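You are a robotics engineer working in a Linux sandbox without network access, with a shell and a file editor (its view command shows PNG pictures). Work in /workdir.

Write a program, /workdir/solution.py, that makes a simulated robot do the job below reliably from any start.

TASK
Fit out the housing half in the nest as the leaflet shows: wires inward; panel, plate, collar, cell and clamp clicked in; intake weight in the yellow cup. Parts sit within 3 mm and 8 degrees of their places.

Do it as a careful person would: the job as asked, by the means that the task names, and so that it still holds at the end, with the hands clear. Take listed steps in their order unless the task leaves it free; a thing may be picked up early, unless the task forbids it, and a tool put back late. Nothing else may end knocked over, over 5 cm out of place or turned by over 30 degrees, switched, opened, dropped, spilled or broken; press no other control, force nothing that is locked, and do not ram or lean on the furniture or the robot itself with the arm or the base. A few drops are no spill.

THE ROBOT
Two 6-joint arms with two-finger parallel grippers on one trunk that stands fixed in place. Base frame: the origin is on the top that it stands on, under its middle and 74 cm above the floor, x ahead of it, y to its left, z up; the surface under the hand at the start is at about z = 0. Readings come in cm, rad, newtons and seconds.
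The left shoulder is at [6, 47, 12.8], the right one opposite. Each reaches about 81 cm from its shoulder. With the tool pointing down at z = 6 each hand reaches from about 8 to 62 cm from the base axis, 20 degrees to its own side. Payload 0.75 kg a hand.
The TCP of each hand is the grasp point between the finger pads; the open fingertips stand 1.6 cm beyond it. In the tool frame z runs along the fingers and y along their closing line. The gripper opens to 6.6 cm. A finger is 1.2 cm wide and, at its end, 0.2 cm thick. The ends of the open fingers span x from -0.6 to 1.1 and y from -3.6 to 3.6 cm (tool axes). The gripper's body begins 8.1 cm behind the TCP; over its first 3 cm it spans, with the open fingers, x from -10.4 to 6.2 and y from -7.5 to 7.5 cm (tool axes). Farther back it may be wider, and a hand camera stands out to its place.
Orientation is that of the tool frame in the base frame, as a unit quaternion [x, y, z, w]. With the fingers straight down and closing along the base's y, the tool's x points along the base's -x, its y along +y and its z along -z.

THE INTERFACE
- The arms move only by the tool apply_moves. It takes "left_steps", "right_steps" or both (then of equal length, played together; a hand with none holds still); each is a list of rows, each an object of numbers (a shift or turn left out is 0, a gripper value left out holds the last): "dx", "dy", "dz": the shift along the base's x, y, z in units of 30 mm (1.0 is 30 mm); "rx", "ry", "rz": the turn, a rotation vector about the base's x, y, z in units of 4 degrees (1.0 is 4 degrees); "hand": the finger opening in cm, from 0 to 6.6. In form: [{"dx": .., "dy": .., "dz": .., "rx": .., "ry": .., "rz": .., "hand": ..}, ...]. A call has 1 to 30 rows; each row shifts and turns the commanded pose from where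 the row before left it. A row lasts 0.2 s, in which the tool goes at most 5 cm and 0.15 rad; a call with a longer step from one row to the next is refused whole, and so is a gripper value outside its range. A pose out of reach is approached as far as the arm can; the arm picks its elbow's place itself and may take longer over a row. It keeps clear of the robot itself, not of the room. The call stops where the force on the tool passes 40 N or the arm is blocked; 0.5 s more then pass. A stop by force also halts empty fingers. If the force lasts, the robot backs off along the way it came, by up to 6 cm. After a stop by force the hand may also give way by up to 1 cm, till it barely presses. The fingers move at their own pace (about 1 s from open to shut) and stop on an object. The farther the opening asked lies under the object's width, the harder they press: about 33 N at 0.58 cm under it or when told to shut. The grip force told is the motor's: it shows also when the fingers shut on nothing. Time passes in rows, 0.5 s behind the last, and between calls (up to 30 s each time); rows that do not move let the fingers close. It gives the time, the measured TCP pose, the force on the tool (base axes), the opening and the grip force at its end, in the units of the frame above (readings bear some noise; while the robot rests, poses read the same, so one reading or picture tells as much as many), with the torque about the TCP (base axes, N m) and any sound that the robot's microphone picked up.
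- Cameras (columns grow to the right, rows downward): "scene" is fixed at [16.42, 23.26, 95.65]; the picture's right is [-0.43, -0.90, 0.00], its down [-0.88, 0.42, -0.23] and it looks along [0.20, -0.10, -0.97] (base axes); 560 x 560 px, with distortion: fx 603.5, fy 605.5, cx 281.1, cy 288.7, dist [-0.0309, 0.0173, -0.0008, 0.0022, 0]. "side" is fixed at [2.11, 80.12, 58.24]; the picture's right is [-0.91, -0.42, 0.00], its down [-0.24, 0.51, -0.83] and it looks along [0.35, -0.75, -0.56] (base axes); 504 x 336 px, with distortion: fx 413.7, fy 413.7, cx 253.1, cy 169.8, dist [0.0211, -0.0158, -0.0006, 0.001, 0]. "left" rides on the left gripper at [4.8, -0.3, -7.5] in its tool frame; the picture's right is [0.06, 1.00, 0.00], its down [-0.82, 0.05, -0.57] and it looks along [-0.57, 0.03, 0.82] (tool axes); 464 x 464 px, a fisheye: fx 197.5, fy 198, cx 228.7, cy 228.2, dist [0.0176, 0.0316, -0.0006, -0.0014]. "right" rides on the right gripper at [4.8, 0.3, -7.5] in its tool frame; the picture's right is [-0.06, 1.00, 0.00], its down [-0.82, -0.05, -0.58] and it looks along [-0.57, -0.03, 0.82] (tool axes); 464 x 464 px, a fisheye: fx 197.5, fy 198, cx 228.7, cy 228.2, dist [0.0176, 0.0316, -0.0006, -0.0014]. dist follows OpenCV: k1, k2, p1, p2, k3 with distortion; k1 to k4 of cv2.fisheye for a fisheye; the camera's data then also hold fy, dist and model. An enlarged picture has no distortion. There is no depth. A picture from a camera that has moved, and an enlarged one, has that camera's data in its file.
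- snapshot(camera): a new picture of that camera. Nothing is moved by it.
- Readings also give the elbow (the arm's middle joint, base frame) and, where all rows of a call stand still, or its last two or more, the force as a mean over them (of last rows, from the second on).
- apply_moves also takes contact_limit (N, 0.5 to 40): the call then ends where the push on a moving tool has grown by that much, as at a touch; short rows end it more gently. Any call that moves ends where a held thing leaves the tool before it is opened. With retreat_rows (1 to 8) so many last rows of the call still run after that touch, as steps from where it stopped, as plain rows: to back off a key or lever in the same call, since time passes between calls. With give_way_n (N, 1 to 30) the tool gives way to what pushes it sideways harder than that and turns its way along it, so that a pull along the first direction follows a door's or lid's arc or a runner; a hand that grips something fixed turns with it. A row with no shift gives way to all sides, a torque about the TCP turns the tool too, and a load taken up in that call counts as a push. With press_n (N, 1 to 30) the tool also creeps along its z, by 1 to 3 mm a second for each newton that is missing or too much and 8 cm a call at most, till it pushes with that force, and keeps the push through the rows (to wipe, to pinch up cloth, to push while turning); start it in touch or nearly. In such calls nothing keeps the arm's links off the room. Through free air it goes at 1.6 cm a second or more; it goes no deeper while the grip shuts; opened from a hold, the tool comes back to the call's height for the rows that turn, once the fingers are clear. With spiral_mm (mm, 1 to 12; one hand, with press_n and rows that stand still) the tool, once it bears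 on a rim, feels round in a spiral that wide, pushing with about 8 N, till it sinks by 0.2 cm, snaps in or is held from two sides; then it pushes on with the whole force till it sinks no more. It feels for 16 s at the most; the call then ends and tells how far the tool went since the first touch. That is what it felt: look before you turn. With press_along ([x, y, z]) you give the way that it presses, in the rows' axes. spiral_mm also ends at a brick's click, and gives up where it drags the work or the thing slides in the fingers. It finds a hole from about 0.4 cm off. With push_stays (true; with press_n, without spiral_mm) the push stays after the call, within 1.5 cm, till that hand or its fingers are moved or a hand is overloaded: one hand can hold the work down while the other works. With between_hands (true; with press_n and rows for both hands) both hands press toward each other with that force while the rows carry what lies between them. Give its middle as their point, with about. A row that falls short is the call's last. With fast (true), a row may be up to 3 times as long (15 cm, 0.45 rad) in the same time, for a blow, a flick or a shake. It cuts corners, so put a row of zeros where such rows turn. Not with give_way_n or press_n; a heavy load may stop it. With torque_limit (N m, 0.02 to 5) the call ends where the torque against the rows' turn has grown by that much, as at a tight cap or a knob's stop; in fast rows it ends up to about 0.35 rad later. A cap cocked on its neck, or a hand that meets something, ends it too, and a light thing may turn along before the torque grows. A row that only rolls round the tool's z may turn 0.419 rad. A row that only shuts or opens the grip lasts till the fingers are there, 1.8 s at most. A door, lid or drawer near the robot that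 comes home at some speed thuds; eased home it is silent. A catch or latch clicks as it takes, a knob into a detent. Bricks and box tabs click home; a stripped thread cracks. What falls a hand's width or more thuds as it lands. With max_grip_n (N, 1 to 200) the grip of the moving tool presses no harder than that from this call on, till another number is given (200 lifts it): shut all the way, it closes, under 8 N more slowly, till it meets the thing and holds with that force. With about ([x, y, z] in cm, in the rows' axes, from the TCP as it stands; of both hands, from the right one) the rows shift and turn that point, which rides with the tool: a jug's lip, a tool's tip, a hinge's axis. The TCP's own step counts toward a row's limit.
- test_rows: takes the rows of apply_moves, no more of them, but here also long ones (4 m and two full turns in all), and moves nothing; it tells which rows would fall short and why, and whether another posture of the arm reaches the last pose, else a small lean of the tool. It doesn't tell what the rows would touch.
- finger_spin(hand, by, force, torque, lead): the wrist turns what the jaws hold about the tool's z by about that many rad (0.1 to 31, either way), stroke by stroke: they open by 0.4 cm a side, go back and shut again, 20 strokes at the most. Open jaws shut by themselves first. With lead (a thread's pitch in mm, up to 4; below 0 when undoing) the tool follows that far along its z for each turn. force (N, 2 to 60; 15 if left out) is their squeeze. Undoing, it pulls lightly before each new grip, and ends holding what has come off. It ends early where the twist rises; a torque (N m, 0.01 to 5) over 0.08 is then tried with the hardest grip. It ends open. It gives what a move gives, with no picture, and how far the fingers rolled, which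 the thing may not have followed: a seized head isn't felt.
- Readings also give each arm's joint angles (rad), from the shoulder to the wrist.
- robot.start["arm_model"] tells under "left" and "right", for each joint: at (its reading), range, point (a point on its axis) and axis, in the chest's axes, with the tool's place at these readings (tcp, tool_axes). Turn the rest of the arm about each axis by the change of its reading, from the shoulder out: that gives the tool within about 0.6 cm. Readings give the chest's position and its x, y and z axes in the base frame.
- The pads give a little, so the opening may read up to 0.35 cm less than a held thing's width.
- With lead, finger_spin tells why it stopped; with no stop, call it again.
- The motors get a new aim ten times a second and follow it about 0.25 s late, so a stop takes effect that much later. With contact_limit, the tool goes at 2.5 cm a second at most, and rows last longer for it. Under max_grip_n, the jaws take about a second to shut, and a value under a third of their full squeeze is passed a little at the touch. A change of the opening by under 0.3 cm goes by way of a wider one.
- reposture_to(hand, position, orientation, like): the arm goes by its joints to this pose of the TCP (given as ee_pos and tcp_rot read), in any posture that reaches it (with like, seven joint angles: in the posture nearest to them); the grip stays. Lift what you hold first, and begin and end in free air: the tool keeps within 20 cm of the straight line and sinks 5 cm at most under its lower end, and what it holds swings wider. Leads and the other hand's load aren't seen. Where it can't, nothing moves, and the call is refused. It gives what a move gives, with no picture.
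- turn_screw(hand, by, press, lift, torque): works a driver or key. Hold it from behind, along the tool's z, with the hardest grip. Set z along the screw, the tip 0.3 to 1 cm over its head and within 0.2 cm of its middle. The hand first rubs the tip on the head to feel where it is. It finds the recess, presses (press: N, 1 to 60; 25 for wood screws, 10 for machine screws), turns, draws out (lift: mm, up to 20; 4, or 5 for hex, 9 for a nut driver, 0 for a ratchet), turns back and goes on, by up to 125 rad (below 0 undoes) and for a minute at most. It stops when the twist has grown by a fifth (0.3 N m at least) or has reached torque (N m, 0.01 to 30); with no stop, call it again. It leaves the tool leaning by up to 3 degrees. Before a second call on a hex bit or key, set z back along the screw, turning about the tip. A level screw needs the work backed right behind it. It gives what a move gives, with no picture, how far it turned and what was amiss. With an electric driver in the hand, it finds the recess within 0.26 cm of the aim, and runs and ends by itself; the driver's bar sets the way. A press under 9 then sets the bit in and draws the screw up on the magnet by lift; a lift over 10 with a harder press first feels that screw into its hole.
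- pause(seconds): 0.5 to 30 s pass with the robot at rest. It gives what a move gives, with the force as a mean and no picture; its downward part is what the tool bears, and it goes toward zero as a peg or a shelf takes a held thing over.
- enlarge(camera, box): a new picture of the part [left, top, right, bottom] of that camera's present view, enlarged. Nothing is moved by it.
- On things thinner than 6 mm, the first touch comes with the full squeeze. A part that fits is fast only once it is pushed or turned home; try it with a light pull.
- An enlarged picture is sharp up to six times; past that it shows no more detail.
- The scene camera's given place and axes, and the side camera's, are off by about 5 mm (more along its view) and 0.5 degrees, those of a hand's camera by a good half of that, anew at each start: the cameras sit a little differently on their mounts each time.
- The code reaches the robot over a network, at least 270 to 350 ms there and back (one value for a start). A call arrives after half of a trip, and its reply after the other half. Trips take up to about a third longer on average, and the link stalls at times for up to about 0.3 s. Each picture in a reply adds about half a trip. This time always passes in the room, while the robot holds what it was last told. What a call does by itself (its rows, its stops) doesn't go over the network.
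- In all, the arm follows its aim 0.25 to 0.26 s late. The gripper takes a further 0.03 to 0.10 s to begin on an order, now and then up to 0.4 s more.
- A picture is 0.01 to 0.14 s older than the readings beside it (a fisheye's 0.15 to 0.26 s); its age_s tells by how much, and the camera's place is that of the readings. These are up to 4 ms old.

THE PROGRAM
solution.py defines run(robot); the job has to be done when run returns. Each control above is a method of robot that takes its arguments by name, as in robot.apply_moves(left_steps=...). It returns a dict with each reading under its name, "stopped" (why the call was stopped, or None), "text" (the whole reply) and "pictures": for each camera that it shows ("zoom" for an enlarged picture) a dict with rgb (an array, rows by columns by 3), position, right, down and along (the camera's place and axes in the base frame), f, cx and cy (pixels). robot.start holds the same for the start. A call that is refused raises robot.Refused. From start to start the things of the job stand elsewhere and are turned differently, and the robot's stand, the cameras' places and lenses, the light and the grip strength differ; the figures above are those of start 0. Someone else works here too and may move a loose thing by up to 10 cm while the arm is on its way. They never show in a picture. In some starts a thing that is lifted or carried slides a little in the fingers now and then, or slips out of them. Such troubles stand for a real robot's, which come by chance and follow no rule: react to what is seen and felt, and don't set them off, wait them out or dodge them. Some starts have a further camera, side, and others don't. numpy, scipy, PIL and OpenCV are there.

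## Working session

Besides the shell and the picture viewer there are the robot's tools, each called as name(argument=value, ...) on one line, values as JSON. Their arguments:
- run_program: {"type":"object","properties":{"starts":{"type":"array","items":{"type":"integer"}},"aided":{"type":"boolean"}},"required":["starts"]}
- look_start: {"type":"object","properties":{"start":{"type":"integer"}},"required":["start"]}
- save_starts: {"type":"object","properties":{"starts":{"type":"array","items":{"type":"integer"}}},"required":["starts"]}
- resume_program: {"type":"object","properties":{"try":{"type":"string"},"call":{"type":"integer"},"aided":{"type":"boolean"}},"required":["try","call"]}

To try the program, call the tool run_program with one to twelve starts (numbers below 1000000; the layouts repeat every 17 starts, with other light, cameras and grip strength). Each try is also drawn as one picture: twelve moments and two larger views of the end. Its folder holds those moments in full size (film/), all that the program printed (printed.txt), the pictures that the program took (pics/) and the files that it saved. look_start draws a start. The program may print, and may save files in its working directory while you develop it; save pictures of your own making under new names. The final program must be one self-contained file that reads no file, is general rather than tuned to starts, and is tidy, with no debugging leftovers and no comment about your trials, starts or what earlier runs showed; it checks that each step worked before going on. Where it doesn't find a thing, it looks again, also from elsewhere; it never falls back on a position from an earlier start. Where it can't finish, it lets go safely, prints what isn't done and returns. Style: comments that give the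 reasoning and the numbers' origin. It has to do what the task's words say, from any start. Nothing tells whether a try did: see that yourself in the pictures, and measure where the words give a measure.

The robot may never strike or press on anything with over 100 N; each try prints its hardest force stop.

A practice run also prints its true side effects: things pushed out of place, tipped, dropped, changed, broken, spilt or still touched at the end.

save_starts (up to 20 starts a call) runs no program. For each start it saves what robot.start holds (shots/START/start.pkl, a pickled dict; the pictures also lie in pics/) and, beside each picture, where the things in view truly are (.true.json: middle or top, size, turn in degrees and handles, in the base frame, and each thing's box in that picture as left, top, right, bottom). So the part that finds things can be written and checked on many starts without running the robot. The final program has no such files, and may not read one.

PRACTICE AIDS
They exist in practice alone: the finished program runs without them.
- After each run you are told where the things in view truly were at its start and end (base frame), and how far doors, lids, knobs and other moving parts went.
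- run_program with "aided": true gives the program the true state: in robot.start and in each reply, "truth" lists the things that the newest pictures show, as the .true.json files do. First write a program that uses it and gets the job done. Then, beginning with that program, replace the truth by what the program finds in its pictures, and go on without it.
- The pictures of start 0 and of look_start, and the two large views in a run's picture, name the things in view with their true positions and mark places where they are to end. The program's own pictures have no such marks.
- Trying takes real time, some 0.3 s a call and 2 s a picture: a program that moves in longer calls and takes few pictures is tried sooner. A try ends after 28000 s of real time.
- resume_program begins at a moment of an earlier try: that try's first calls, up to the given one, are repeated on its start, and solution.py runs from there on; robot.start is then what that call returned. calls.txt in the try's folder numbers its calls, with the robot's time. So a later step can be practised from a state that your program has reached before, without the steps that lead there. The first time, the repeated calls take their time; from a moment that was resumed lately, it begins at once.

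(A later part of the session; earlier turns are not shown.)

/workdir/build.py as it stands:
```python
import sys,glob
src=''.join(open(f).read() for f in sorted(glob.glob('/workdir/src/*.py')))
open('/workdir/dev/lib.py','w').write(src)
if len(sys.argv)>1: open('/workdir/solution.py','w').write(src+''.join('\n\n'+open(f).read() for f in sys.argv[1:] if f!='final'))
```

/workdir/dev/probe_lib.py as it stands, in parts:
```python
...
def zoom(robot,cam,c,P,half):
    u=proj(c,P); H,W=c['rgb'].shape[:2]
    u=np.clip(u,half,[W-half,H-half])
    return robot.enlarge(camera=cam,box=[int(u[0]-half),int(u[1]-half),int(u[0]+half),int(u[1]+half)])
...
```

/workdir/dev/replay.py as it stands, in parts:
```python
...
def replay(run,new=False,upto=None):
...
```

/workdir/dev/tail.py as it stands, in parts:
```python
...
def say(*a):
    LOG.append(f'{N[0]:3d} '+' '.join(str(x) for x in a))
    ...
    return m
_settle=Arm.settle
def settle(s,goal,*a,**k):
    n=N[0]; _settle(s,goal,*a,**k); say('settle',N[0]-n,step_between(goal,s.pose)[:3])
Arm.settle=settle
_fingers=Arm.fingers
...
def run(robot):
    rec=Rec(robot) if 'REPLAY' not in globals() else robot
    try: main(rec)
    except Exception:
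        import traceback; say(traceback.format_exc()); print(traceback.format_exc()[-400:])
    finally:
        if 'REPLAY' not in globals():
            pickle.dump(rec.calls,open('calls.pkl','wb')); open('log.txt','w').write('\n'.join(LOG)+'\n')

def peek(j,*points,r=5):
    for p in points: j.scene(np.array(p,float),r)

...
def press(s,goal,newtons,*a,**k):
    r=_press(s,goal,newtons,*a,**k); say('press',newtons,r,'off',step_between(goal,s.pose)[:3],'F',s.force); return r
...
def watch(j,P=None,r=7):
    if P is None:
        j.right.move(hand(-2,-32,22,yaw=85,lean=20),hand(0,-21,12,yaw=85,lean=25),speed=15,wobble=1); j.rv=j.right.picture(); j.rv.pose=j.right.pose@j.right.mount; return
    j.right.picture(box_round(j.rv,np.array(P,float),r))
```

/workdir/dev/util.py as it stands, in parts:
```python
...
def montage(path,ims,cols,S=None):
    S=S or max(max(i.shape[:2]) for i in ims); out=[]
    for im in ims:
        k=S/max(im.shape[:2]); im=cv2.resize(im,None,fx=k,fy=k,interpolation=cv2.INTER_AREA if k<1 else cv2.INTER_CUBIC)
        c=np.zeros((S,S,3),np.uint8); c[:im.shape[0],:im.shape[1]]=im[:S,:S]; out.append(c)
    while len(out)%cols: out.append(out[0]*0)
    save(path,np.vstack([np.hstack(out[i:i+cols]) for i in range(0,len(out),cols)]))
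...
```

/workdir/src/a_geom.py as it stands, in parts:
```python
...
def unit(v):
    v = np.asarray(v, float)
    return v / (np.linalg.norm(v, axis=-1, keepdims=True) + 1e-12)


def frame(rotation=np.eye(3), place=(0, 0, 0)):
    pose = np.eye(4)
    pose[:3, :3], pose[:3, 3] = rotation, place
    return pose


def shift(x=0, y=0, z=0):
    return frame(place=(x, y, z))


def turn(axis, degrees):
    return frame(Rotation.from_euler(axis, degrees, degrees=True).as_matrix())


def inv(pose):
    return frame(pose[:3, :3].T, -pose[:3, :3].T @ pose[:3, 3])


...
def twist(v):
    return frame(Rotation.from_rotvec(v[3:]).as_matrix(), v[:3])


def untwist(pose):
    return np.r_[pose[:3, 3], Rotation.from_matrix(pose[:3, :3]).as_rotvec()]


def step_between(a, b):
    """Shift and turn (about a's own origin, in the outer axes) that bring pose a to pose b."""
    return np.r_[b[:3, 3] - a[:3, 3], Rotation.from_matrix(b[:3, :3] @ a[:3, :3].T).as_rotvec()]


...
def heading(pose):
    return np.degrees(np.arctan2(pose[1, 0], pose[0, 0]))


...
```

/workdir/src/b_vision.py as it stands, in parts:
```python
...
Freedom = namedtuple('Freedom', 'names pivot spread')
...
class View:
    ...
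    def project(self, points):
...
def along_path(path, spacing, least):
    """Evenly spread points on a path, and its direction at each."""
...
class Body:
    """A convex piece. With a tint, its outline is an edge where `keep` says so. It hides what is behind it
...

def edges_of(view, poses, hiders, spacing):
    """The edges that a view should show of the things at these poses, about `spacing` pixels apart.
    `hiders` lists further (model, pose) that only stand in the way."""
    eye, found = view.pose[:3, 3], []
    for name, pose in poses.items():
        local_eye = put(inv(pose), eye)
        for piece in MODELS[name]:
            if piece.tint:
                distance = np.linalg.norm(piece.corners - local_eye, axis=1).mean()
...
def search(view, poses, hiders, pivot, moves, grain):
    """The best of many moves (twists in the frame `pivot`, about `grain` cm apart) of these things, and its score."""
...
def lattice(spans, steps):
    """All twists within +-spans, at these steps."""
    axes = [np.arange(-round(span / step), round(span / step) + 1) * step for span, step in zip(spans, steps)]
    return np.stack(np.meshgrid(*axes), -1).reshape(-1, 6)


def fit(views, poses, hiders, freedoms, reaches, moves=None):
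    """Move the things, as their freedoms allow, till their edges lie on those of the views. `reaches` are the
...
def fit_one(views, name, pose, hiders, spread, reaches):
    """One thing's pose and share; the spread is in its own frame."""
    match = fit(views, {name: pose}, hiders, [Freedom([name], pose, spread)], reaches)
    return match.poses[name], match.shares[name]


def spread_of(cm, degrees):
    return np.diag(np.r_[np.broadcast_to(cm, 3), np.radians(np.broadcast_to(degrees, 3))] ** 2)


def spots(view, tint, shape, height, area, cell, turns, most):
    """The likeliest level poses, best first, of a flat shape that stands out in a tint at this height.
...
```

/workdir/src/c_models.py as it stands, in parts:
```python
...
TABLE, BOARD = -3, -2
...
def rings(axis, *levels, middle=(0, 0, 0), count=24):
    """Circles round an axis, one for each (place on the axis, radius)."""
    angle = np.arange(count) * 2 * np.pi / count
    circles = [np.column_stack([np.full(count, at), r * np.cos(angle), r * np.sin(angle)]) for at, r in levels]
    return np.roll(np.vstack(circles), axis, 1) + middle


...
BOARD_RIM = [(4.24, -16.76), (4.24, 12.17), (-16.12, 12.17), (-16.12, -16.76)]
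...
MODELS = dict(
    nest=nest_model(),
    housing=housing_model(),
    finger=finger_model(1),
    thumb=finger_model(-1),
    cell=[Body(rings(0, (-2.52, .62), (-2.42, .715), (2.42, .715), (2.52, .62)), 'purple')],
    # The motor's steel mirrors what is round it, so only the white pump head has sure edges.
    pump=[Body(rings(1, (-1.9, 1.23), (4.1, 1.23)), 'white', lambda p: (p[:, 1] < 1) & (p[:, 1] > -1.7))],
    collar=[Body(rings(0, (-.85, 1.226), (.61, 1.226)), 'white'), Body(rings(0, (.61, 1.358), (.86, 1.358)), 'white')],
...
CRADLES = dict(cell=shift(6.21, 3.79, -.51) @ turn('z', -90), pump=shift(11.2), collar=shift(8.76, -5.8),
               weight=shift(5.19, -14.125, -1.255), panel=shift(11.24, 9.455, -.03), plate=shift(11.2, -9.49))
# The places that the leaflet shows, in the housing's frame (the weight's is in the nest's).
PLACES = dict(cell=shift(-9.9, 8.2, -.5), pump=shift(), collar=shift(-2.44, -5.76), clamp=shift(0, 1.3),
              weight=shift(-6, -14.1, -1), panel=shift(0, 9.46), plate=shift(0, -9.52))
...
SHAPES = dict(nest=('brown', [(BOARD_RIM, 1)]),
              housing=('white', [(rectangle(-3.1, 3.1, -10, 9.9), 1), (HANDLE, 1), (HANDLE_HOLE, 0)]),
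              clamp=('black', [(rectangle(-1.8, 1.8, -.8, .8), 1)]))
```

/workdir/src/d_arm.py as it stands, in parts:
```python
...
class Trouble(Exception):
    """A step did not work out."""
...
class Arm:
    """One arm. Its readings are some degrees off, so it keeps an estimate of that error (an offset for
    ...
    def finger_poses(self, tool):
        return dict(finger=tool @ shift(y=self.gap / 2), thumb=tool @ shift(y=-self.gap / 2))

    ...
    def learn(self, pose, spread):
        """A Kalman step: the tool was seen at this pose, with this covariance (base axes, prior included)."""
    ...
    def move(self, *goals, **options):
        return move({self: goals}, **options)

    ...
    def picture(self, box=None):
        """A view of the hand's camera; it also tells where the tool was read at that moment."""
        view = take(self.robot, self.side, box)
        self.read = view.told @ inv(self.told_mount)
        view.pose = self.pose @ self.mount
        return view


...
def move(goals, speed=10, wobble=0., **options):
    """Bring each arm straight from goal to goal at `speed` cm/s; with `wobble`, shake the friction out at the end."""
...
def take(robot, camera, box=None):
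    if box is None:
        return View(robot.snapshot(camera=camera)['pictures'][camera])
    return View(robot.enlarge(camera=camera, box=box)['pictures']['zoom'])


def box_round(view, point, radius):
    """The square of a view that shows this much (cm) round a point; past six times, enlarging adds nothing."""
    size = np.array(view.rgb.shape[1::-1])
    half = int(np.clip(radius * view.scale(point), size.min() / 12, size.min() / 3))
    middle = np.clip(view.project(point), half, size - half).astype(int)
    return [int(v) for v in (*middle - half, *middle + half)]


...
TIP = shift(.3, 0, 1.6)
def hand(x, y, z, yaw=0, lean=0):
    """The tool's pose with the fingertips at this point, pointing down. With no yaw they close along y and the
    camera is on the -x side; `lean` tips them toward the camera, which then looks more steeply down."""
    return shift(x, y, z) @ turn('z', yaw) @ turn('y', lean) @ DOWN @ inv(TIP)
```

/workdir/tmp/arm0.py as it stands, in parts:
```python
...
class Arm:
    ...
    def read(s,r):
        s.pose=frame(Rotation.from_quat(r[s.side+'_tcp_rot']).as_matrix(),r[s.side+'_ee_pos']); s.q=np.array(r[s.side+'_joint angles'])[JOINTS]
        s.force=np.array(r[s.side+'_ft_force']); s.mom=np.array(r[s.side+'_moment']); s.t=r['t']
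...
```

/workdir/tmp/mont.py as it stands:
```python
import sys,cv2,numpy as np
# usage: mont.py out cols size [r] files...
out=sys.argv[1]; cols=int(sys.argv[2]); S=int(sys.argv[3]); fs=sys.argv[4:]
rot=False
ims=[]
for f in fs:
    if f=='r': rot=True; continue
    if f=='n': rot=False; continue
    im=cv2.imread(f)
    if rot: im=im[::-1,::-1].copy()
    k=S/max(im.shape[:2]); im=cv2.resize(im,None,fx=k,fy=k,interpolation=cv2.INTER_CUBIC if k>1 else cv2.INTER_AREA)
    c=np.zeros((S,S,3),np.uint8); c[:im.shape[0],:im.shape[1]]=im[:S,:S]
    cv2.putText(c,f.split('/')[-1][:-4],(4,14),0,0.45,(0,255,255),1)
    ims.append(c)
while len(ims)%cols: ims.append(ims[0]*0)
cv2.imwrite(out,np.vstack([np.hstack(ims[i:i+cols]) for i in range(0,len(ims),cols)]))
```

```bash
cd /workdir; python3 - <<'E'
s=open('src/b_vision.py').read()
s=s.replace('''def edges_of(view''','''class Ring:
    """The edge of a band round the y axis of a cylinder; the band ends toward +y or -y, as `way` says."""

    def __init__(self, corners, tint, way):
        self.corners, self.tint, self.way = np.vstack([corners, corners[:1]]), tint, way

    def edge(self, eye, spacing):
        points, tangent = along_path(self.corners, spacing, 8)
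        facing = (unit(points * [1, 0, 1]) * unit(eye - points)).sum(1)
        return points, tangent, np.tile([0., self.way, 0], (len(points), 1)), facing > .3


def edges_of(view''',1)
open('src/b_vision.py','w').write(s)
s=open('src/c_models.py').read()
s=s.replace("""    pump=[Body(rings(1, (-1.9, 1.23), (4.1, 1.23)), 'white', lambda p: (p[:, 1] < 1) & (p[:, 1] > -1.7))],""",
"""    pump=[Body(rings(1, (-1.83, 1), (-1.6, 1.23), (4.1, 1.23)), 'white', lambda p: p[:, 1] < 1),
          Ring(rings(1, (-1.03, 1.25)), 'dark', -1), Ring(rings(1, (-.86, 1.25)), 'dark', 1)],""")
s=s.replace("so only the white pump head has sure edges","so only the white head and its black seal have sure edges")
open('src/c_models.py','w').write(s)
E
cat > src/e_job.py <<'E'


# ---------------------------------------------------------------- looking
BENCH = (-30, 25, -35, 50)


def levelled(pose, height):
    return shift(*pose[:2, 3], height) @ turn('z', heading(pose))


class Bench:
    """What is known of the things, and the ways to find out more."""

    def __init__(self, robot):
        self.robot = robot
        self.left, self.right = self.arms = Arm(robot, 'left'), Arm(robot, 'right')
        self.poses = {}      # where each resting thing was last seen
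        self.heights = {}    # of those that are known to lie level
        self.inside = set()  # the parts that are fast in the housing

    def find_nest(self):
        view = take(self.robot, 'scene')
        spot = spots(view, *SHAPES['nest'], 1, (5, 60, -45, 60), .5, range(0, 180, 5), 1)[0] @ shift(z=-BOARD)
        ways = spot, spot @ shift(*2 * np.mean(BOARD_RIM, 0)) @ turn('z', 180)
        seen, share = max((fit_one([view], 'nest', pose, [], spread_of([1, 1, .7], [.5, .5, 3]), (1.2, .6, .3, .2))
                           for pose in ways), key=lambda result: result[1])
        if share < .6:
            raise Trouble('the nest is not in sight')
        # What tilts the nest or lifts it off the table is the camera's own error.
        self.scene_pose = inv(seen) @ view.told
        ray = unit(seen[:3, 3] - view.told[:3, 3])
        place = seen[:3, 3] + ray * (-TABLE - seen[2, 3]) / ray[2]
        self.left.base = self.right.base = inv(shift(*place) @ turn('z', heading(seen)))
        self.poses = dict(nest=np.eye(4), **CRADLES)
        self.heights = {name: pose[2, 3] for name, pose in CRADLES.items()}

    def scene(self, point=None, radius=0):
        """The scene camera's view; with a point, the part round it, enlarged."""
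        if point is None:
            self.wide = view = take(self.robot, 'scene')
        else:
            view = take(self.robot, 'scene', box_round(self.wide, point, radius))
        view.pose = self.scene_pose
        return view

    def find_housing(self):
        view = self.scene()
        pose = spots(view, *SHAPES['housing'], -1.5, BENCH, .4, range(0, 360, 5), 1)[0] @ shift(z=.5)
        self.poses['housing'], share = fit_one([view], 'housing', pose, [], spread_of([1, 1, .4], [1, 2, 3]), (.6, .3, .2))
        return share > .45

    def look(self, arm, focus=None, radius=3.5):
        """Take pictures from the hand, and learn from them where the hand, the housing and the held thing are.
        The thing in `focus` is enlarged and measured too. Returns the share of each thing's edges that agree."""
        views = [arm.picture()]
        shares = self.locate(arm, views)
        if focus:
            pose = arm.pose @ arm.in_hand if focus == arm.held else self.poses[focus]
            views.append(arm.picture(box_round(views[0], pose[:3, 3], radius)))
            arm.doubt[6:, 6:] += spread_of(.05, .2)
            shares = self.locate(arm, views, focus)
        return shares

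    def freedom(self, name):
        """How far a resting thing may be from where it was last seen."""
        names = [name, *self.inside] if name == 'housing' else [name]
        # The housing is light and has play in the nest, so it may always have slid a little.
        cm, degrees = (.15, 1) if name == 'housing' else (.25, 4)
        spread = spread_of([cm, cm, .03], [.3, .3, degrees]) if name in self.heights else spread_of(cm, degrees)
        return Freedom(names, self.poses[name], spread)

    def locate(self, arm, views, focus=None):
        tool, poses = arm.pose, dict(self.poses)
        hiders = [(MODELS[name], pose) for other in self.arms for name, pose in other.finger_poses(other.pose).items()]
        hiders += [(MODELS[other.held], other.pose @ other.in_hand) for other in self.arms if other.held and other is not arm]
        for view in views:
            view.pose = tool @ arm.mount
        freedoms = [self.freedom(name) for name in self.poses if name in ('housing', focus)]
        if arm.held:
            # Between flat pads a thing can only slide along them and turn about their closing line.
            poses[arm.held] = tool @ arm.in_hand
            freedoms.append(Freedom([arm.held], tool @ TIP, spread_of([.2, .08, .12], [1, 3, 2])))
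        effect = arm.effect(arm.angles)
        prior = effect @ arm.doubt @ effect.T
        # An error of the hand shows as a move of all that rests, the other way.
        pivot = frame(arm.base[:3, :3], tool[:3, 3])
        freedoms.append(Freedom(list(self.poses), pivot, prior))
        moves, reaches = np.zeros((len(freedoms), 6)), (.4, .25, .12, .07)
        if not focus:
            # Any such error looks much like a turn of the camera, so only turns are tried.
            span, eye = np.clip(3 * np.sqrt(np.trace(prior[3:, 3:]) / 3) + .02, .04, .16), views[0].pose
            turns = lattice([0, 0, 0, span, span, .6 * span], [1, 1, 1, .016, .016, .03])
            carried = [(MODELS[arm.held], poses[arm.held])] if arm.held else []
            turned, _ = search(views[0], self.poses, hiders + carried, eye, turns, .35)
            moves[-1], reaches = untwist(inv(pivot) @ eye @ twist(turned) @ inv(eye) @ pivot), (.7, .45, .3, .15, .1)
        match = fit(views, poses, hiders, freedoms, reaches, moves)
        back = inv(match.poses['nest'])
        arm.learn(back @ tool, match.spreads[-1])
        for name in self.poses:
            self.poses[name] = back @ match.poses[name]
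            if name in self.heights:
                self.poses[name] = levelled(self.poses[name], self.heights[name])
        if arm.held and arm.held in (focus, 'housing'):
            arm.in_hand = inv(tool) @ match.poses[arm.held]
        return match.shares

    def calibrate(self, arm):
        """The camera sits some 3 mm off its told place. The black fingers over the brown board show by how much."""
        for gap in (6.6, 3):
            arm.fingers(gap)
            view = arm.picture()
            view.pose = arm.mount
            view = arm.picture(box_round(view, TIP[:3, 3], 4.8))
            view.pose = pivot = arm.mount
            fingers = arm.finger_poses(np.eye(4))
            start, _ = search(view, fingers, [], pivot, lattice([.8, .8, .9, 0, 0, 0], [.1, .1, .3, 1, 1, 1]), .12)
            match = fit([view], fingers, [], [Freedom(fingers, pivot, spread_of(.5, .05))], (.25, .12, .06, .04), [start])
            if min(match.shares.values()) > .6:
                arm.mount = pivot @ inv(twist(match.moves[0]))
                return
        raise Trouble('the fingers are not in sight')


# ---------------------------------------------------------------- the job
# Beside its own shoulder each hand is out of the scene camera's way (base frame).
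PARKS = dict(left=hand(16, 64, 28, yaw=60), right=hand(22, -32, 28))
GRIPS = dict(housing=hand(-7.5, 1.27, -1.1), cell=hand(0, 0, -.4), pump=hand(0, 2.2, -.1, 90, 25),
             collar=hand(0, .2, .6, -90, 25), clamp=hand(0, .2, .5, -90, 25), weight=hand(0, 0, -.35, -90),
             panel=hand(-.3, 0, 1.1, 180, 25), plate=hand(-.3, 0, 1.1, 180, 25))
WIDTHS = dict(housing=1.3, cell=1.43, pump=2.42, collar=1.7, clamp=3.6, weight=1.45, panel=.57, plate=.47)


class Job(Bench):
    def park(self, arm):
        arm.move(arm.base @ PARKS[arm.side], speed=15)

    def begin(self):
        self.park(self.right)
        self.park(self.left)
        self.find_nest()
        self.find_housing()
        for arm, y in ((self.right, -9), (self.left, -3)):
            arm.move(hand(-9, 2 * y + 15 * (arm is self.left), 20), hand(-9, y, 6.5), speed=15, wobble=1.3)
            self.calibrate(arm)
            self.look(arm)
            arm.move(shift(z=8) @ arm.pose)
            if arm is self.right:
                self.park(arm)

    def pick(self, arm, name, opening, heights=(3, 1.5), radius=3.5):
        grip = GRIPS[name]
        arm.move(*(shift(z=heights[0] + more) @ self.poses[name] @ grip for more in (3, 0)), wobble=1.3, gap=WIDTHS[name] + opening)
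        for height in heights[1:]:
            self.look(arm, None if name == 'housing' else name, radius)
            settle({arm: shift(z=height) @ self.poses[name] @ grip}, .12)
        arm.move(self.poses[name] @ grip, speed=3, wobble=1)
        arm.fingers(0)
        # The pads centre the thing and square it up; along them it stays where it was.
        offset = untwist(inv(arm.pose @ TIP) @ self.poses.pop(name) @ grip @ TIP) * [1, 0, 1, 0, 1, 0]
        arm.held, arm.in_hand = name, TIP @ twist(offset) @ inv(grip @ TIP)
        self.heights.pop(name, None)

    def let_go(self, arm, wider):
        self.poses[arm.held], arm.held = arm.pose @ arm.in_hand, None
        arm.fingers(arm.gap + wider)

    def place(self, name):
        return PLACES[name] if name in ('housing', 'weight') else self.poses['housing'] @ PLACES[name]

    def over(self, arm, height):
        """The tool's pose that has the held thing so high over its place."""
        return shift(z=height) @ self.place(arm.held) @ inv(arm.in_hand)

    def bring(self, arms, heights, radius=3.5, within=.07):
        for height in heights:
            for arm in arms:
                self.look(arm, None if arm.held == 'housing' else arm.held, radius)
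            settle({arm: self.over(arm, height) for arm in arms}, within)

    def fasten(self, name):
        self.poses[name] = self.place(name)
        self.inside.add(name)

    def seat_housing(self):
        arm = self.left
        self.pick(arm, 'housing', 2.7, (8, 2.5, 2.5))
        arm.move(shift(z=7) @ arm.pose, speed=6)
        arm.move(self.over(arm, 6), self.over(arm, 3), wobble=1.3)
        self.bring([arm], (2.2, 1.5), within=.12)
        arm.move(self.over(arm, 0), speed=3, wobble=1)
        self.let_go(arm, 2)
        self.poses['housing'], self.heights['housing'] = levelled(self.poses['housing'], 0), 0
        arm.move(shift(z=6) @ arm.pose, speed=6, wobble=1.3)
        self.look(arm)

    def seat_cell(self):
        arm = self.left
        self.pick(arm, 'cell', 1.8)
        arm.move(shift(z=5) @ arm.pose, speed=5)
        arm.move(self.over(arm, 5), self.over(arm, 2.5), wobble=1.3, speed=6)
        self.bring([arm], (1.8, 1.05))
        self.let_go(arm, .5)
        arm.move(shift(z=1.5) @ arm.pose, speed=4, wobble=1)
        arm.fingers(.8)
        goal = self.place('cell') @ hand(0, 0, .6)
        settle({arm: shift(z=.7) @ goal}, .1)
        if not any(arm.press(goal, newtons) for newtons in (10, 16, 24)):
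            raise Trouble('the cell did not click in')
        self.fasten('cell')
        arm.move(shift(z=7) @ goal, speed=6)

    def seat_pump(self):
        left, right = self.arms
        self.pick(left, 'pump', 1.6, radius=4.5)
        right.move(shift(0, -12, 14) @ self.poses['collar'] @ GRIPS['collar'], speed=15)
        self.pick(right, 'collar', 1.4)
        move({arm: [shift(z=5) @ arm.pose] for arm in self.arms}, speed=4)
        self.poses.pop('weight')
        move({arm: [self.over(arm, 5), self.over(arm, 2.8)] for arm in self.arms}, speed=4, wobble=1.3)
        self.bring(self.arms, (2, 1.2), 4)
        move({arm: [self.over(arm, .4)] for arm in self.arms}, speed=2, wobble=1)
        if not any(right.press(self.over(right, 0), newtons) for newtons in (8, 14, 20)):
            raise Trouble('the collar did not click in')
        self.let_go(right, .8)
        self.fasten('collar')
        right.move(shift(z=4) @ right.pose, shift(0, -10, 12) @ right.pose, speed=6)
        self.park(right)
        self.bring([left], (.4,), 4.5)
        self.let_go(left, .8)
        self.fasten('pump')
        left.move(shift(z=4) @ left.pose, speed=4, wobble=1)
        self.look(left, 'pump', 4.5)
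E
python3 - <<'E'
s=open('/workdir/src/c_models.py').read()
s=s.replace("PLACES = dict(cell=","PLACES = dict(housing=shift(), cell=")
open('/workdir/src/c_models.py','w').write(s)
s=open('/workdir/dev/tail.py').read()
s=s.replace("""_settle=Arm.settle
def settle(s,goal,*a,**k):
    n=N[0]; _settle(s,goal,*a,**k); say('settle',N[0]-n,step_between(goal,s.pose)[:3])
Arm.settle=settle""","""_settle=settle
def settle(goals,*a,**k):
    n=N[0]; _settle(goals,*a,**k); say('settle',N[0]-n,*[step_between(g,s.pose)[:3] for s,g in goals.items()])""")
s=s.replace("yaw=85,lean=20","yaw=85,lean=-20").replace("yaw=85,lean=25","yaw=85,lean=-25")
s=s.replace("""    try: main(rec)""","""    try: main(rec)""")
open('/workdir/dev/tail.py','w').write(s)
E
cat > tmp/main.py <<'E'
def main(robot):
    j=Job(robot); j.begin(); j.seat_housing(); j.seat_cell()
    try: j.seat_pump()
    finally:
        for a in j.arms: a.fingers(a.gap+.8); a.move(shift(z=8)@a.pose); j.park(a)
        j.scene(); peek(j,(-2,-7,0),(0,3,0),r=9)
    # close-ups of the clamp (dev only: its place on start 0)
    a=j.left; P=a.base@shift(19.4,30.8,.9)@turn('z',12); j.scene(P[:3,3],4)
    for h,yaw,lean in ((4,-90,25),(4,-90,-15),(4,0,-15),(4,-45,-10)):
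        a.move(P@hand(0,0,h+4,yaw,lean),P@hand(0,0,h,yaw,lean),wobble=1.3,gap=6.6); v=a.picture(); a.picture(box_round(v,P[:3,3],4))
E
python3 build.py dev/tail.py tmp/main.py && python3 -c "import solution"
```

```text
(no output)
```

run_program(starts=[0], aided=true)

```text
start 0: the program ran to its end; ended at 445 s after 147 calls; force stops 0; side effects: none; picture: runs/016_start0/film.png
truly, at the start (base frame, cm): bare housing half middle [39.3, 32.5, 0.8], turned -82.0 degrees; leaded pump middle [46.7, 9.7, 3.0], turned -90.0 degrees; piped intake weight middle [40.7, -3.6, 1.7], turned 90.0 degrees; leaded switch panel middle [46.7, 19.4, 3.0], turned -90.0 degrees; leaded lamp plate middle [46.7, 0.5, 3.0], turned -90.0 degrees; leaded battery cell middle [41.7, 13.8, 2.5], turned -180.0 degrees; piped bottle collar middle [44.3, 4.2, 3.0], turned -90.0 degrees; pump clamp middle [19.4, 30.8, 1.3], turned -78.0 degrees; crank case middle [35.5, -13.5, 3.6], turned -90.0 degrees; diaphragm holder middle [27.0, -16.5, 0.7], turned -90.0 degrees; short intake tube middle [41.2, 1.4, 2.0]; large motor middle [44.0, -13.5, 3.2], turned -90.0 degrees; red cell wire middle [43.4, 12.2, 1.7]; black cell wire middle [43.6, 11.7, 1.7]; wobble plate middle [37.0, -21.5, 0.9], turned -90.0 degrees; short feed tube middle [46.9, 5.0, 3.3]
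truly, at the end (base frame, cm): bare housing half middle [29.4, 10.1, 2.0], turned -91.0 degrees; leaded pump middle [35.3, 9.7, 3.0], turned -91.0 degrees; piped intake weight middle [29.2, -3.6, 1.7], turned 90.0 degrees; leaded switch panel middle [46.7, 19.4, 3.0], turned -90.0 degrees; leaded lamp plate middle [46.7, 0.5, 3.0], turned -90.0 degrees; leaded battery cell middle [25.6, 18.4, 2.6], turned -98.0 degrees; piped bottle collar middle [32.8, 4.2, 3.0], turned -91.0 degrees; pump clamp middle [19.4, 30.8, 1.3], turned -78.0 degrees; red cell wire middle [37.4, 17.6, 2.8]; black cell wire middle [37.6, 16.5, 2.7]; black motor wire middle [41.0, 16.0, 3.2]; red motor wire middle [42.6, 15.5, 3.1]; short feed tube middle [35.4, 4.9, 3.3]; short intake tube middle [29.7, 1.5, 2.0]; diaphragm holder middle [27.0, -16.5, 0.7], turned -90.0 degrees; wobble plate middle [37.0, -21.5, 0.9], turned -90.0 degrees
```

```bash
cd /workdir; ./L 0 | grep -v "^ *[0-9]* fit .* v1" | head -90
```

```text
 7 fingers right 6.6 -> 6.6 0.0 tip [-9.16 -9.31 6.15 -0.46 0 0.16]
 15 fingers left 6.6 -> 6.59 0.1 tip [-9.2 -2.56 6.17 0.46 -0.11 -0.3]
 23 settle 1 [-0.11 -0.04 0]
 28 settle 4 [-0.03 -0.07 -0.07]
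 30 fingers left 0 -> 1.44 32.8 tip [2.09 23.58 -2.13 -0.26 -2.12 7.47]
 35 settle 1 [0.06 0.09 0]
 40 settle 4 [0.03 -0.01 -0.04]
 42 fingers left 3.41 -> 3.39 0.1 tip [-7.43 1.22 -0.57 -0.26 -0.03 -2.73]
 48 fit 13 v2 cell 0.95/248 [6.34 3.77 -0.52 0.01 0.06 -90.21] | housing 0.83/192 [0.14 0.06 0.01 0.02 0.05 0.54] | nest 0.72/182 [-0.07 -0.01 0 0.08 0.16 0.11]
 50 settle 2 [-0.05 0 -0.02]
 52 fingers left 0 -> 1.3 32.9 tip [6.3 3.79 -0.88 -0.17 0.14 -90.08]
 57 fit 15 v2 housing 0.86/342 [0.08 0.06 0.01 -0.13 0.12 0.63] | cell 0.97/164 [-9.49 8.42 2.45 0.06 -1.38 0.3] | nest 0.95/128 [0 0.01 0 -0.07 -0.03 0]
 59 settle 2 [-0.01 0 0.06]
 61 fit 17 v2 housing 0.94/418 [0.08 0.06 0.01 -0.18 0.08 0.64] | cell 0.97/160 [-9.91 8.13 1.34 0.14 -0.51 0.77] | nest 0.94/117 [0 0.01 0.01 -0.09 -0.06 -0.01]
 63 settle 2 [0.03 -0.02 0.03]
 64 fingers left 1.8 -> 1.8 0.1 tip [-9.82 8.11 0.31 0 1.04 1.03]
 66 fingers left 0.8 -> 0.82 0.1 tip [-9.86 8.15 1.83 0 1.05 1.24]
 70 settle 4 [-0.04 0.09 -0.12]
 71 TEXT None heard: snap
 71 press 10 True off [-0.09 0.16 -0.1] F [-1.4 1.4 7.3]
 76 fit 19 v2 pump 0.60/127 [11.17 0.03 0 -0.01 0.01 -0.68] | housing 0.53/96 [-0.16 0.05 0 -0.01 -0.07 -0.43] | nest 0.74/35 [0.01 0 0.01 -0.01 0 0.01]
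 80 settle 4 [-0.04 0.06 0.04]
 82 fingers left 0 -> 2.27 33.0 tip [11.26 2.11 0.03 -0.4 25.57 89.05]
 86 fit 21 v2 collar 1.00/210 [8.81 -5.83 -0.01 -0.01 -0.06 0.11] | housing 0.60/108 [-0.18 0.11 0 0.01 0.02 -0.6] | nest 0.88/59 [0 0 -0.02 -0.02 0.05 0.04]
 90 settle 4 [0.16 0.13 0.37]
 92 fingers right 0 -> 1.58 32.9 tip [8.75 -5.73 0.4 0 25.04 -89.58]
 97 fit 23 v2 housing 0.86/385 [-0.1 0.1 0 -0.01 0.22 -0.46] | pump 0.91/221 [-0.28 0.16 2.92 -3.06 0.67 -0.31] | nest 0.90/222 [-0.05 0.02 -0.06 -0.13 0.04 0.14]
 99 fit 25 v2 housing 0.85/353 [-0.1 0.04 0.02 -0.02 0.36 -0.34] | collar 0.84/77 [-2.82 -5.72 2.91 0.15 0.06 -0.36] | nest 0.87/147 [0.04 0.03 -0.01 -0.08 0.18 -0.07]
103 settle 4 [0 0 0.05] [-0.02 0.02 0.11]
105 fit 27 v2 housing 0.88/364 [-0.09 0.09 0 -0.12 0.26 -0.49] | pump 0.92/216 [-0.17 0.04 2.12 0.5 0.23 -0.55] | nest 0.87/187 [-0.05 0.02 -0.06 -0.14 0.05 0.13]
107 fit 29 v2 housing 0.85/352 [-0.11 0.06 0.02 0 0.34 -0.25] | collar 0.93/87 [-2.58 -5.49 2.14 0.16 -0.15 -0.14] | nest 0.92/142 [0.04 0.01 -0.01 -0.01 0.17 -0.07]
111 settle 4 [-0.09 0.04 -0.09] [-0.02 0.01 0.01]
113 TEXT None heard: snap
113 press 8 True off [-0.05 -0.27 -0.11] F [-4.5 -4.9 5.5]
114 fingers right 2.38 -> 2.38 0.4 tip [-2.6 -5.71 0.29 -0.23 24.14 -90.43]
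118 fit 31 v2 housing 0.89/398 [-0.14 -0.02 0.01 -0.11 0.31 -1.25] | pump 0.97/202 [-0.23 -0.07 0.71 -0.02 -0.26 -0.62] | nest 0.86/179 [-0.04 0.03 -0.04 -0.1 0.08 0.08]
119 settle 1 [0.02 0.02 0.03]
120 fingers left 3.0700000000000003 -> 3.09 0.2 tip [-0.22 1.95 0.14 0.38 23.11 88.44]
123 fit 33 v2 housing 0.82/438 [-0.16 -0.05 0.01 -0.07 0.18 -1.3] | pump 0.99/213 [-0.13 0.05 0.42 -1.79 0.23 -1.42] | nest 0.90/277 [-0.04 -0.04 -0.06 -0.03 0.09 0.13]
124 fingers left 3.8899999999999997 -> 3.89 0.0 tip [-0.41 1.77 4.19 0.6 23.11 87.85]
127 fingers right 3.17 -> 3.18 0.1 tip [-12.43 -42.59 26.18 2.46 0.08 0.33]
```

```bash
cd /workdir; ./R . c131 c132 c133 c134 c137 c141 2>&1 | tail -3; cat runs/016*/calls.txt | sed -n 126,150p | cut -c1-80
```

```text
    im=cv2.imread(g['WHERE'][int(i[1:])])[::-1,::-1,::-1].copy(); cv2.putText(im,i,(4,14),0,.5,(255,255,0),1); ims.append(im); continue
                  ~~~~~~~~~~^^^^^^^^^^^^
KeyError: 134
126 400.4 s apply_moves
127 401.8 s apply_moves
128 403.7 s apply_moves
129 405.3 s apply_moves
130 405.6 s snapshot
131 406.0 s enlarge
132 406.5 s enlarge
133 406.9 s enlarge
134 414.0 s apply_moves
135 418.4 s apply_moves
136 418.7 s snapshot
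137 419.1 s enlarge
138 426.0 s apply_moves
139 426.3 s snapshot
140 426.7 s enlarge
141 433.8 s apply_moves
142 436.4 s apply_moves
143 436.7 s snapshot
144 437.1 s enlarge
145 444.1 s apply_moves
146 444.4 s snapshot
147 444.9 s enlarge
```

```bash
cd /workdir; ./R . c131 c132 c133 c137 c140 c144 2>&1 | tail -3
```

```text
(no output)
```

View /workdir/tmp/m.png

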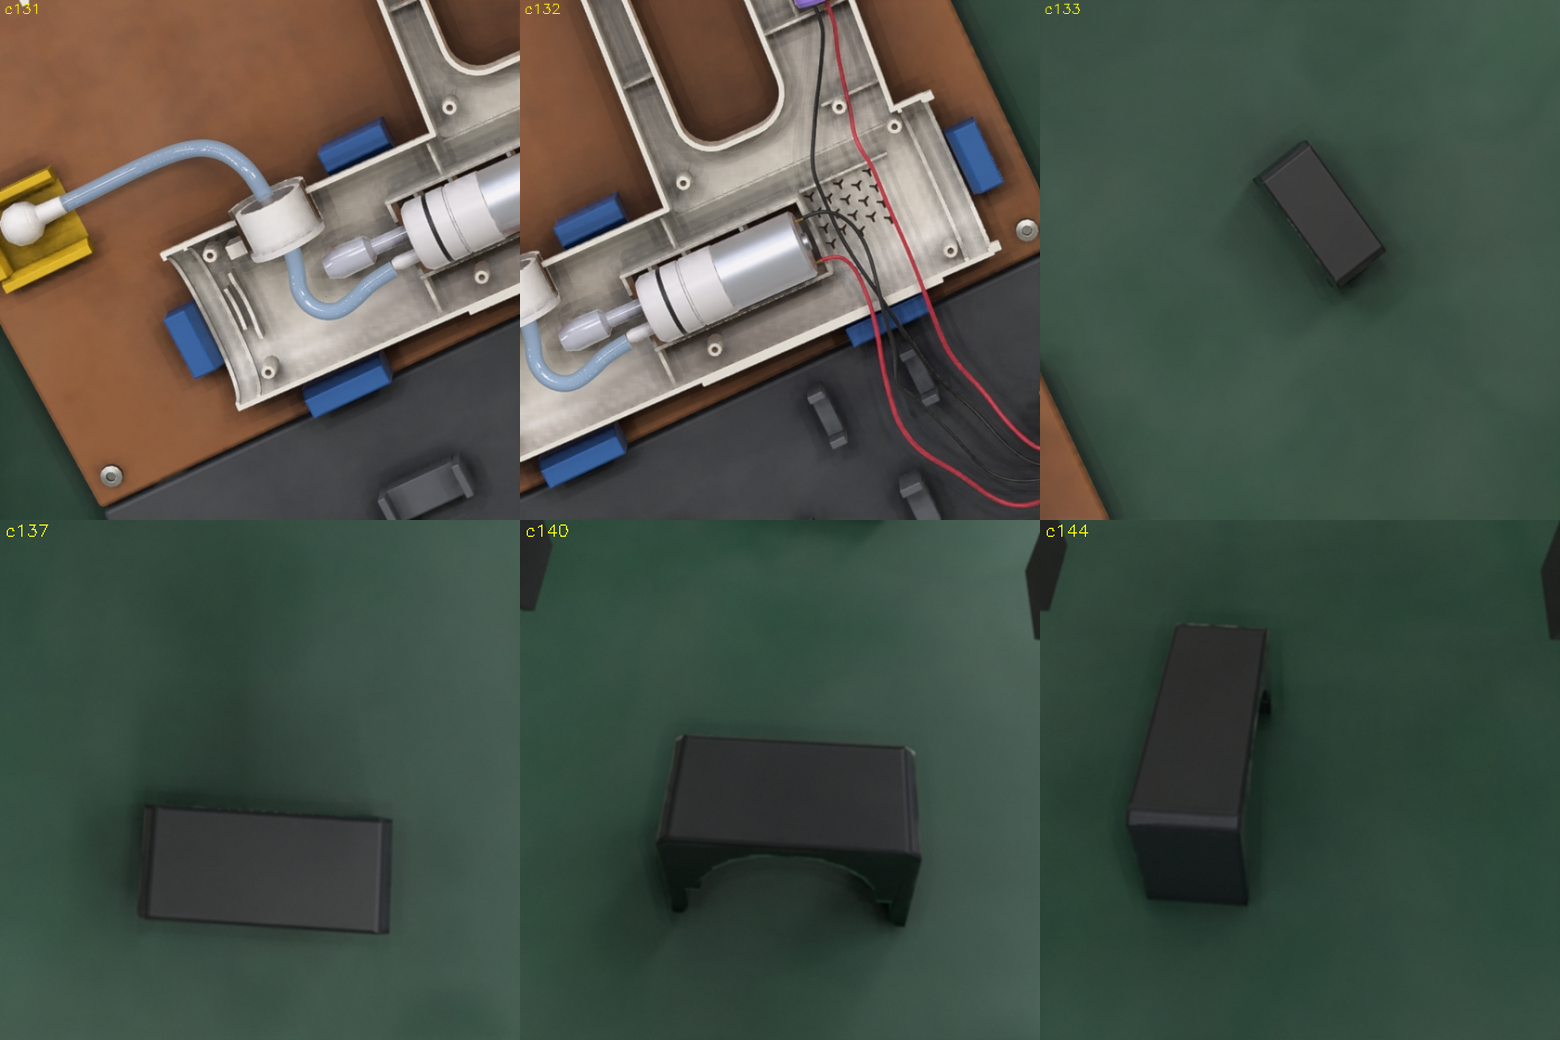

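```bash
cd /workdir; ls tmp | tr '\n' ' '; ls runs; ls runs/016*/film; ls runs/001*/pics | grep png | head -20 | tr '\n' ' '
```

```text
arm0.py exp1.py exp2.py exp3.py house.pkl lay.py lay0.png lay1.png lay2.png m.png m2.png m3.png main.py mont.py o1.py o2.py o3.py sweep.py t1.py t2.py t3.py views.pkl views2.pkl 002_start4
003_start1
004_start4
005_start0
005_start16
005_start9
006_start0
007_start2
007_start3
007_start5
007_start6
007_start7
007_start8
008_start2
008_start5
008_start7
009_start2
010_start2
011_start2
012_start0
013_start0
014_start0
015_start0
016_start0
00_0s.png
01_17s.png
02_40s.png
03_72s.png
04_100s.png
05_132s.png
06_158s.png
07_203s.png
08_249s.png
09_316s.png
10_373s.png
11_445s.pngls: cannot access 'runs/001*/pics': No such file or directory
```

```bash
cd /workdir; ls runs/002*/pics | grep png | tr '\n' ' '; python3 - <<'E'
import cv2,glob,numpy as np
fs=sorted(glob.glob('runs/002*/pics/*zoom.png'))
ims=[cv2.resize(cv2.imread(f),(200,200),interpolation=cv2.INTER_AREA) for f in fs]
for im,f in zip(ims,fs): cv2.putText(im,f[-12:-9],(4,14),0,.5,(0,255,255),1)
while len(ims)%6: ims.append(ims[0]*0)
cv2.imwrite('tmp/m.png',np.vstack([np.hstack(ims[i:i+6]) for i in range(0,len(ims),6)]))
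E
```

```text
000_left.png 000_right.png 000_scene.png 000_side.png 004_scene.png 005_zoom.png 006_zoom.png 007_zoom.png 008_zoom.png 009_zoom.png 012_left.png 014_left.png 015_zoom.png 018_left.png 019_zoom.png 
```

View /workdir/tmp/m.png

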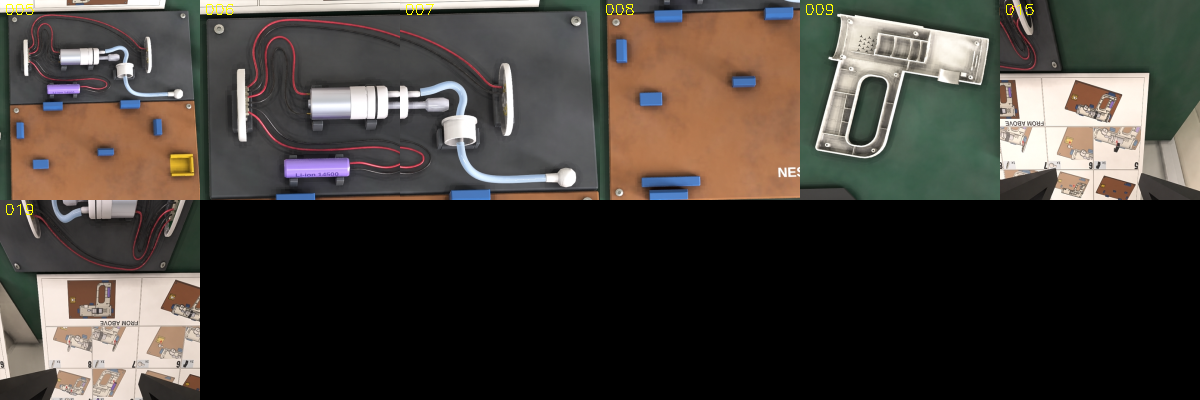

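```bash
cd /workdir; d=runs/002_start4/pics; python3 tmp/mont.py tmp/m.png 2 780 r $d/015_zoom.png $d/019_zoom.png; python3 - <<'E'
import cv2,glob
im=cv2.imread(glob.glob('/workdir/runs/016*/film.png')[0]); print(im.shape)
E
```

```text
(1000, 1280, 3)
```

View /workdir/tmp/m.png

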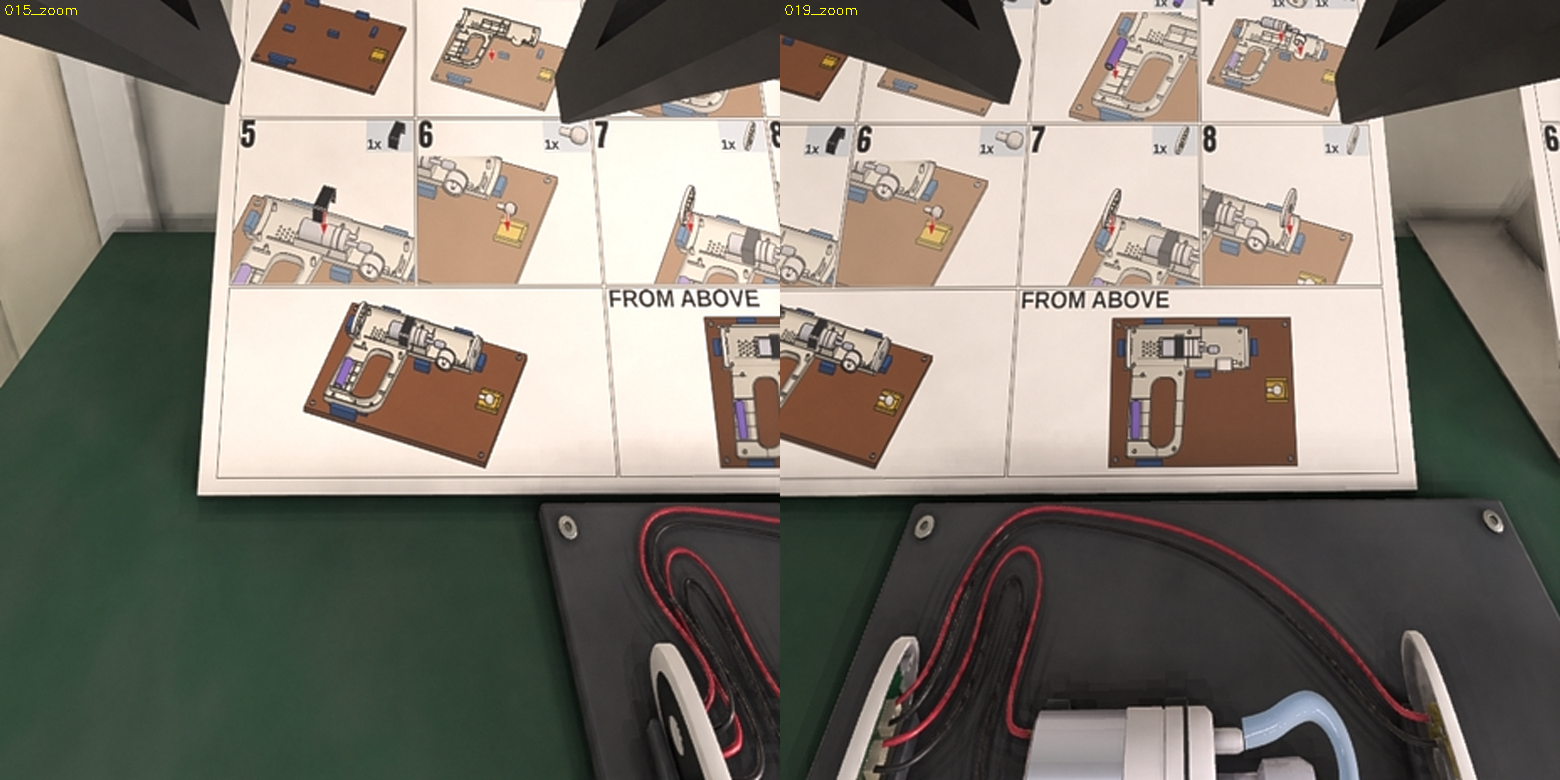

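```bash
cd /workdir; cat > tmp/ortho.py <<'E'
import sys; sys.path.insert(0,'/workdir/dev')
from replay import *
def ortho(v,x0,x1,y0,y1,z,k=40):
    xs,ys=np.arange(x0,x1,1/k),np.arange(y1,y0,-1/k)
    P=np.stack(np.broadcast_arrays(xs[None],ys[:,None],z),-1); u=v.project(P).astype(np.float32)
    im=cv2.remap(v.rgb,u[...,0],u[...,1],cv2.INTER_CUBIC)
    for x in range(int(np.ceil(x0)),int(x1)+1): cv2.putText(im,str(x),(int((x-x0)*k)-5,10),0,.35,(255,255,0),1); im[12:18,min(int((x-x0)*k),im.shape[1]-1)]=(255,255,0)
    for y in range(int(np.ceil(y0)),int(y1)+1): cv2.putText(im,str(y),(8,int((y1-y)*k)+4),0,.35,(255,255,0),1); im[min(int((y1-y)*k),im.shape[0]-1),:6]=(255,255,0)
    return im
E
python3 - <<'E'
import sys; sys.path.insert(0,'/workdir/tmp')
from ortho import *
g=replay(glob.glob('runs/016*')[0])
F=g['FITS']; ims=[]
for i in (17,22,26,32):
    n,name,views,things,hiders=F[i]; v=copy=views[-1]; v.pose=inv(things['housing'])@v.pose
    ims.append(ortho(v,-15,-5,3,13,-.5,39))
montage('tmp/m.png',ims,4,390)
E
```

```text
(no output)
```

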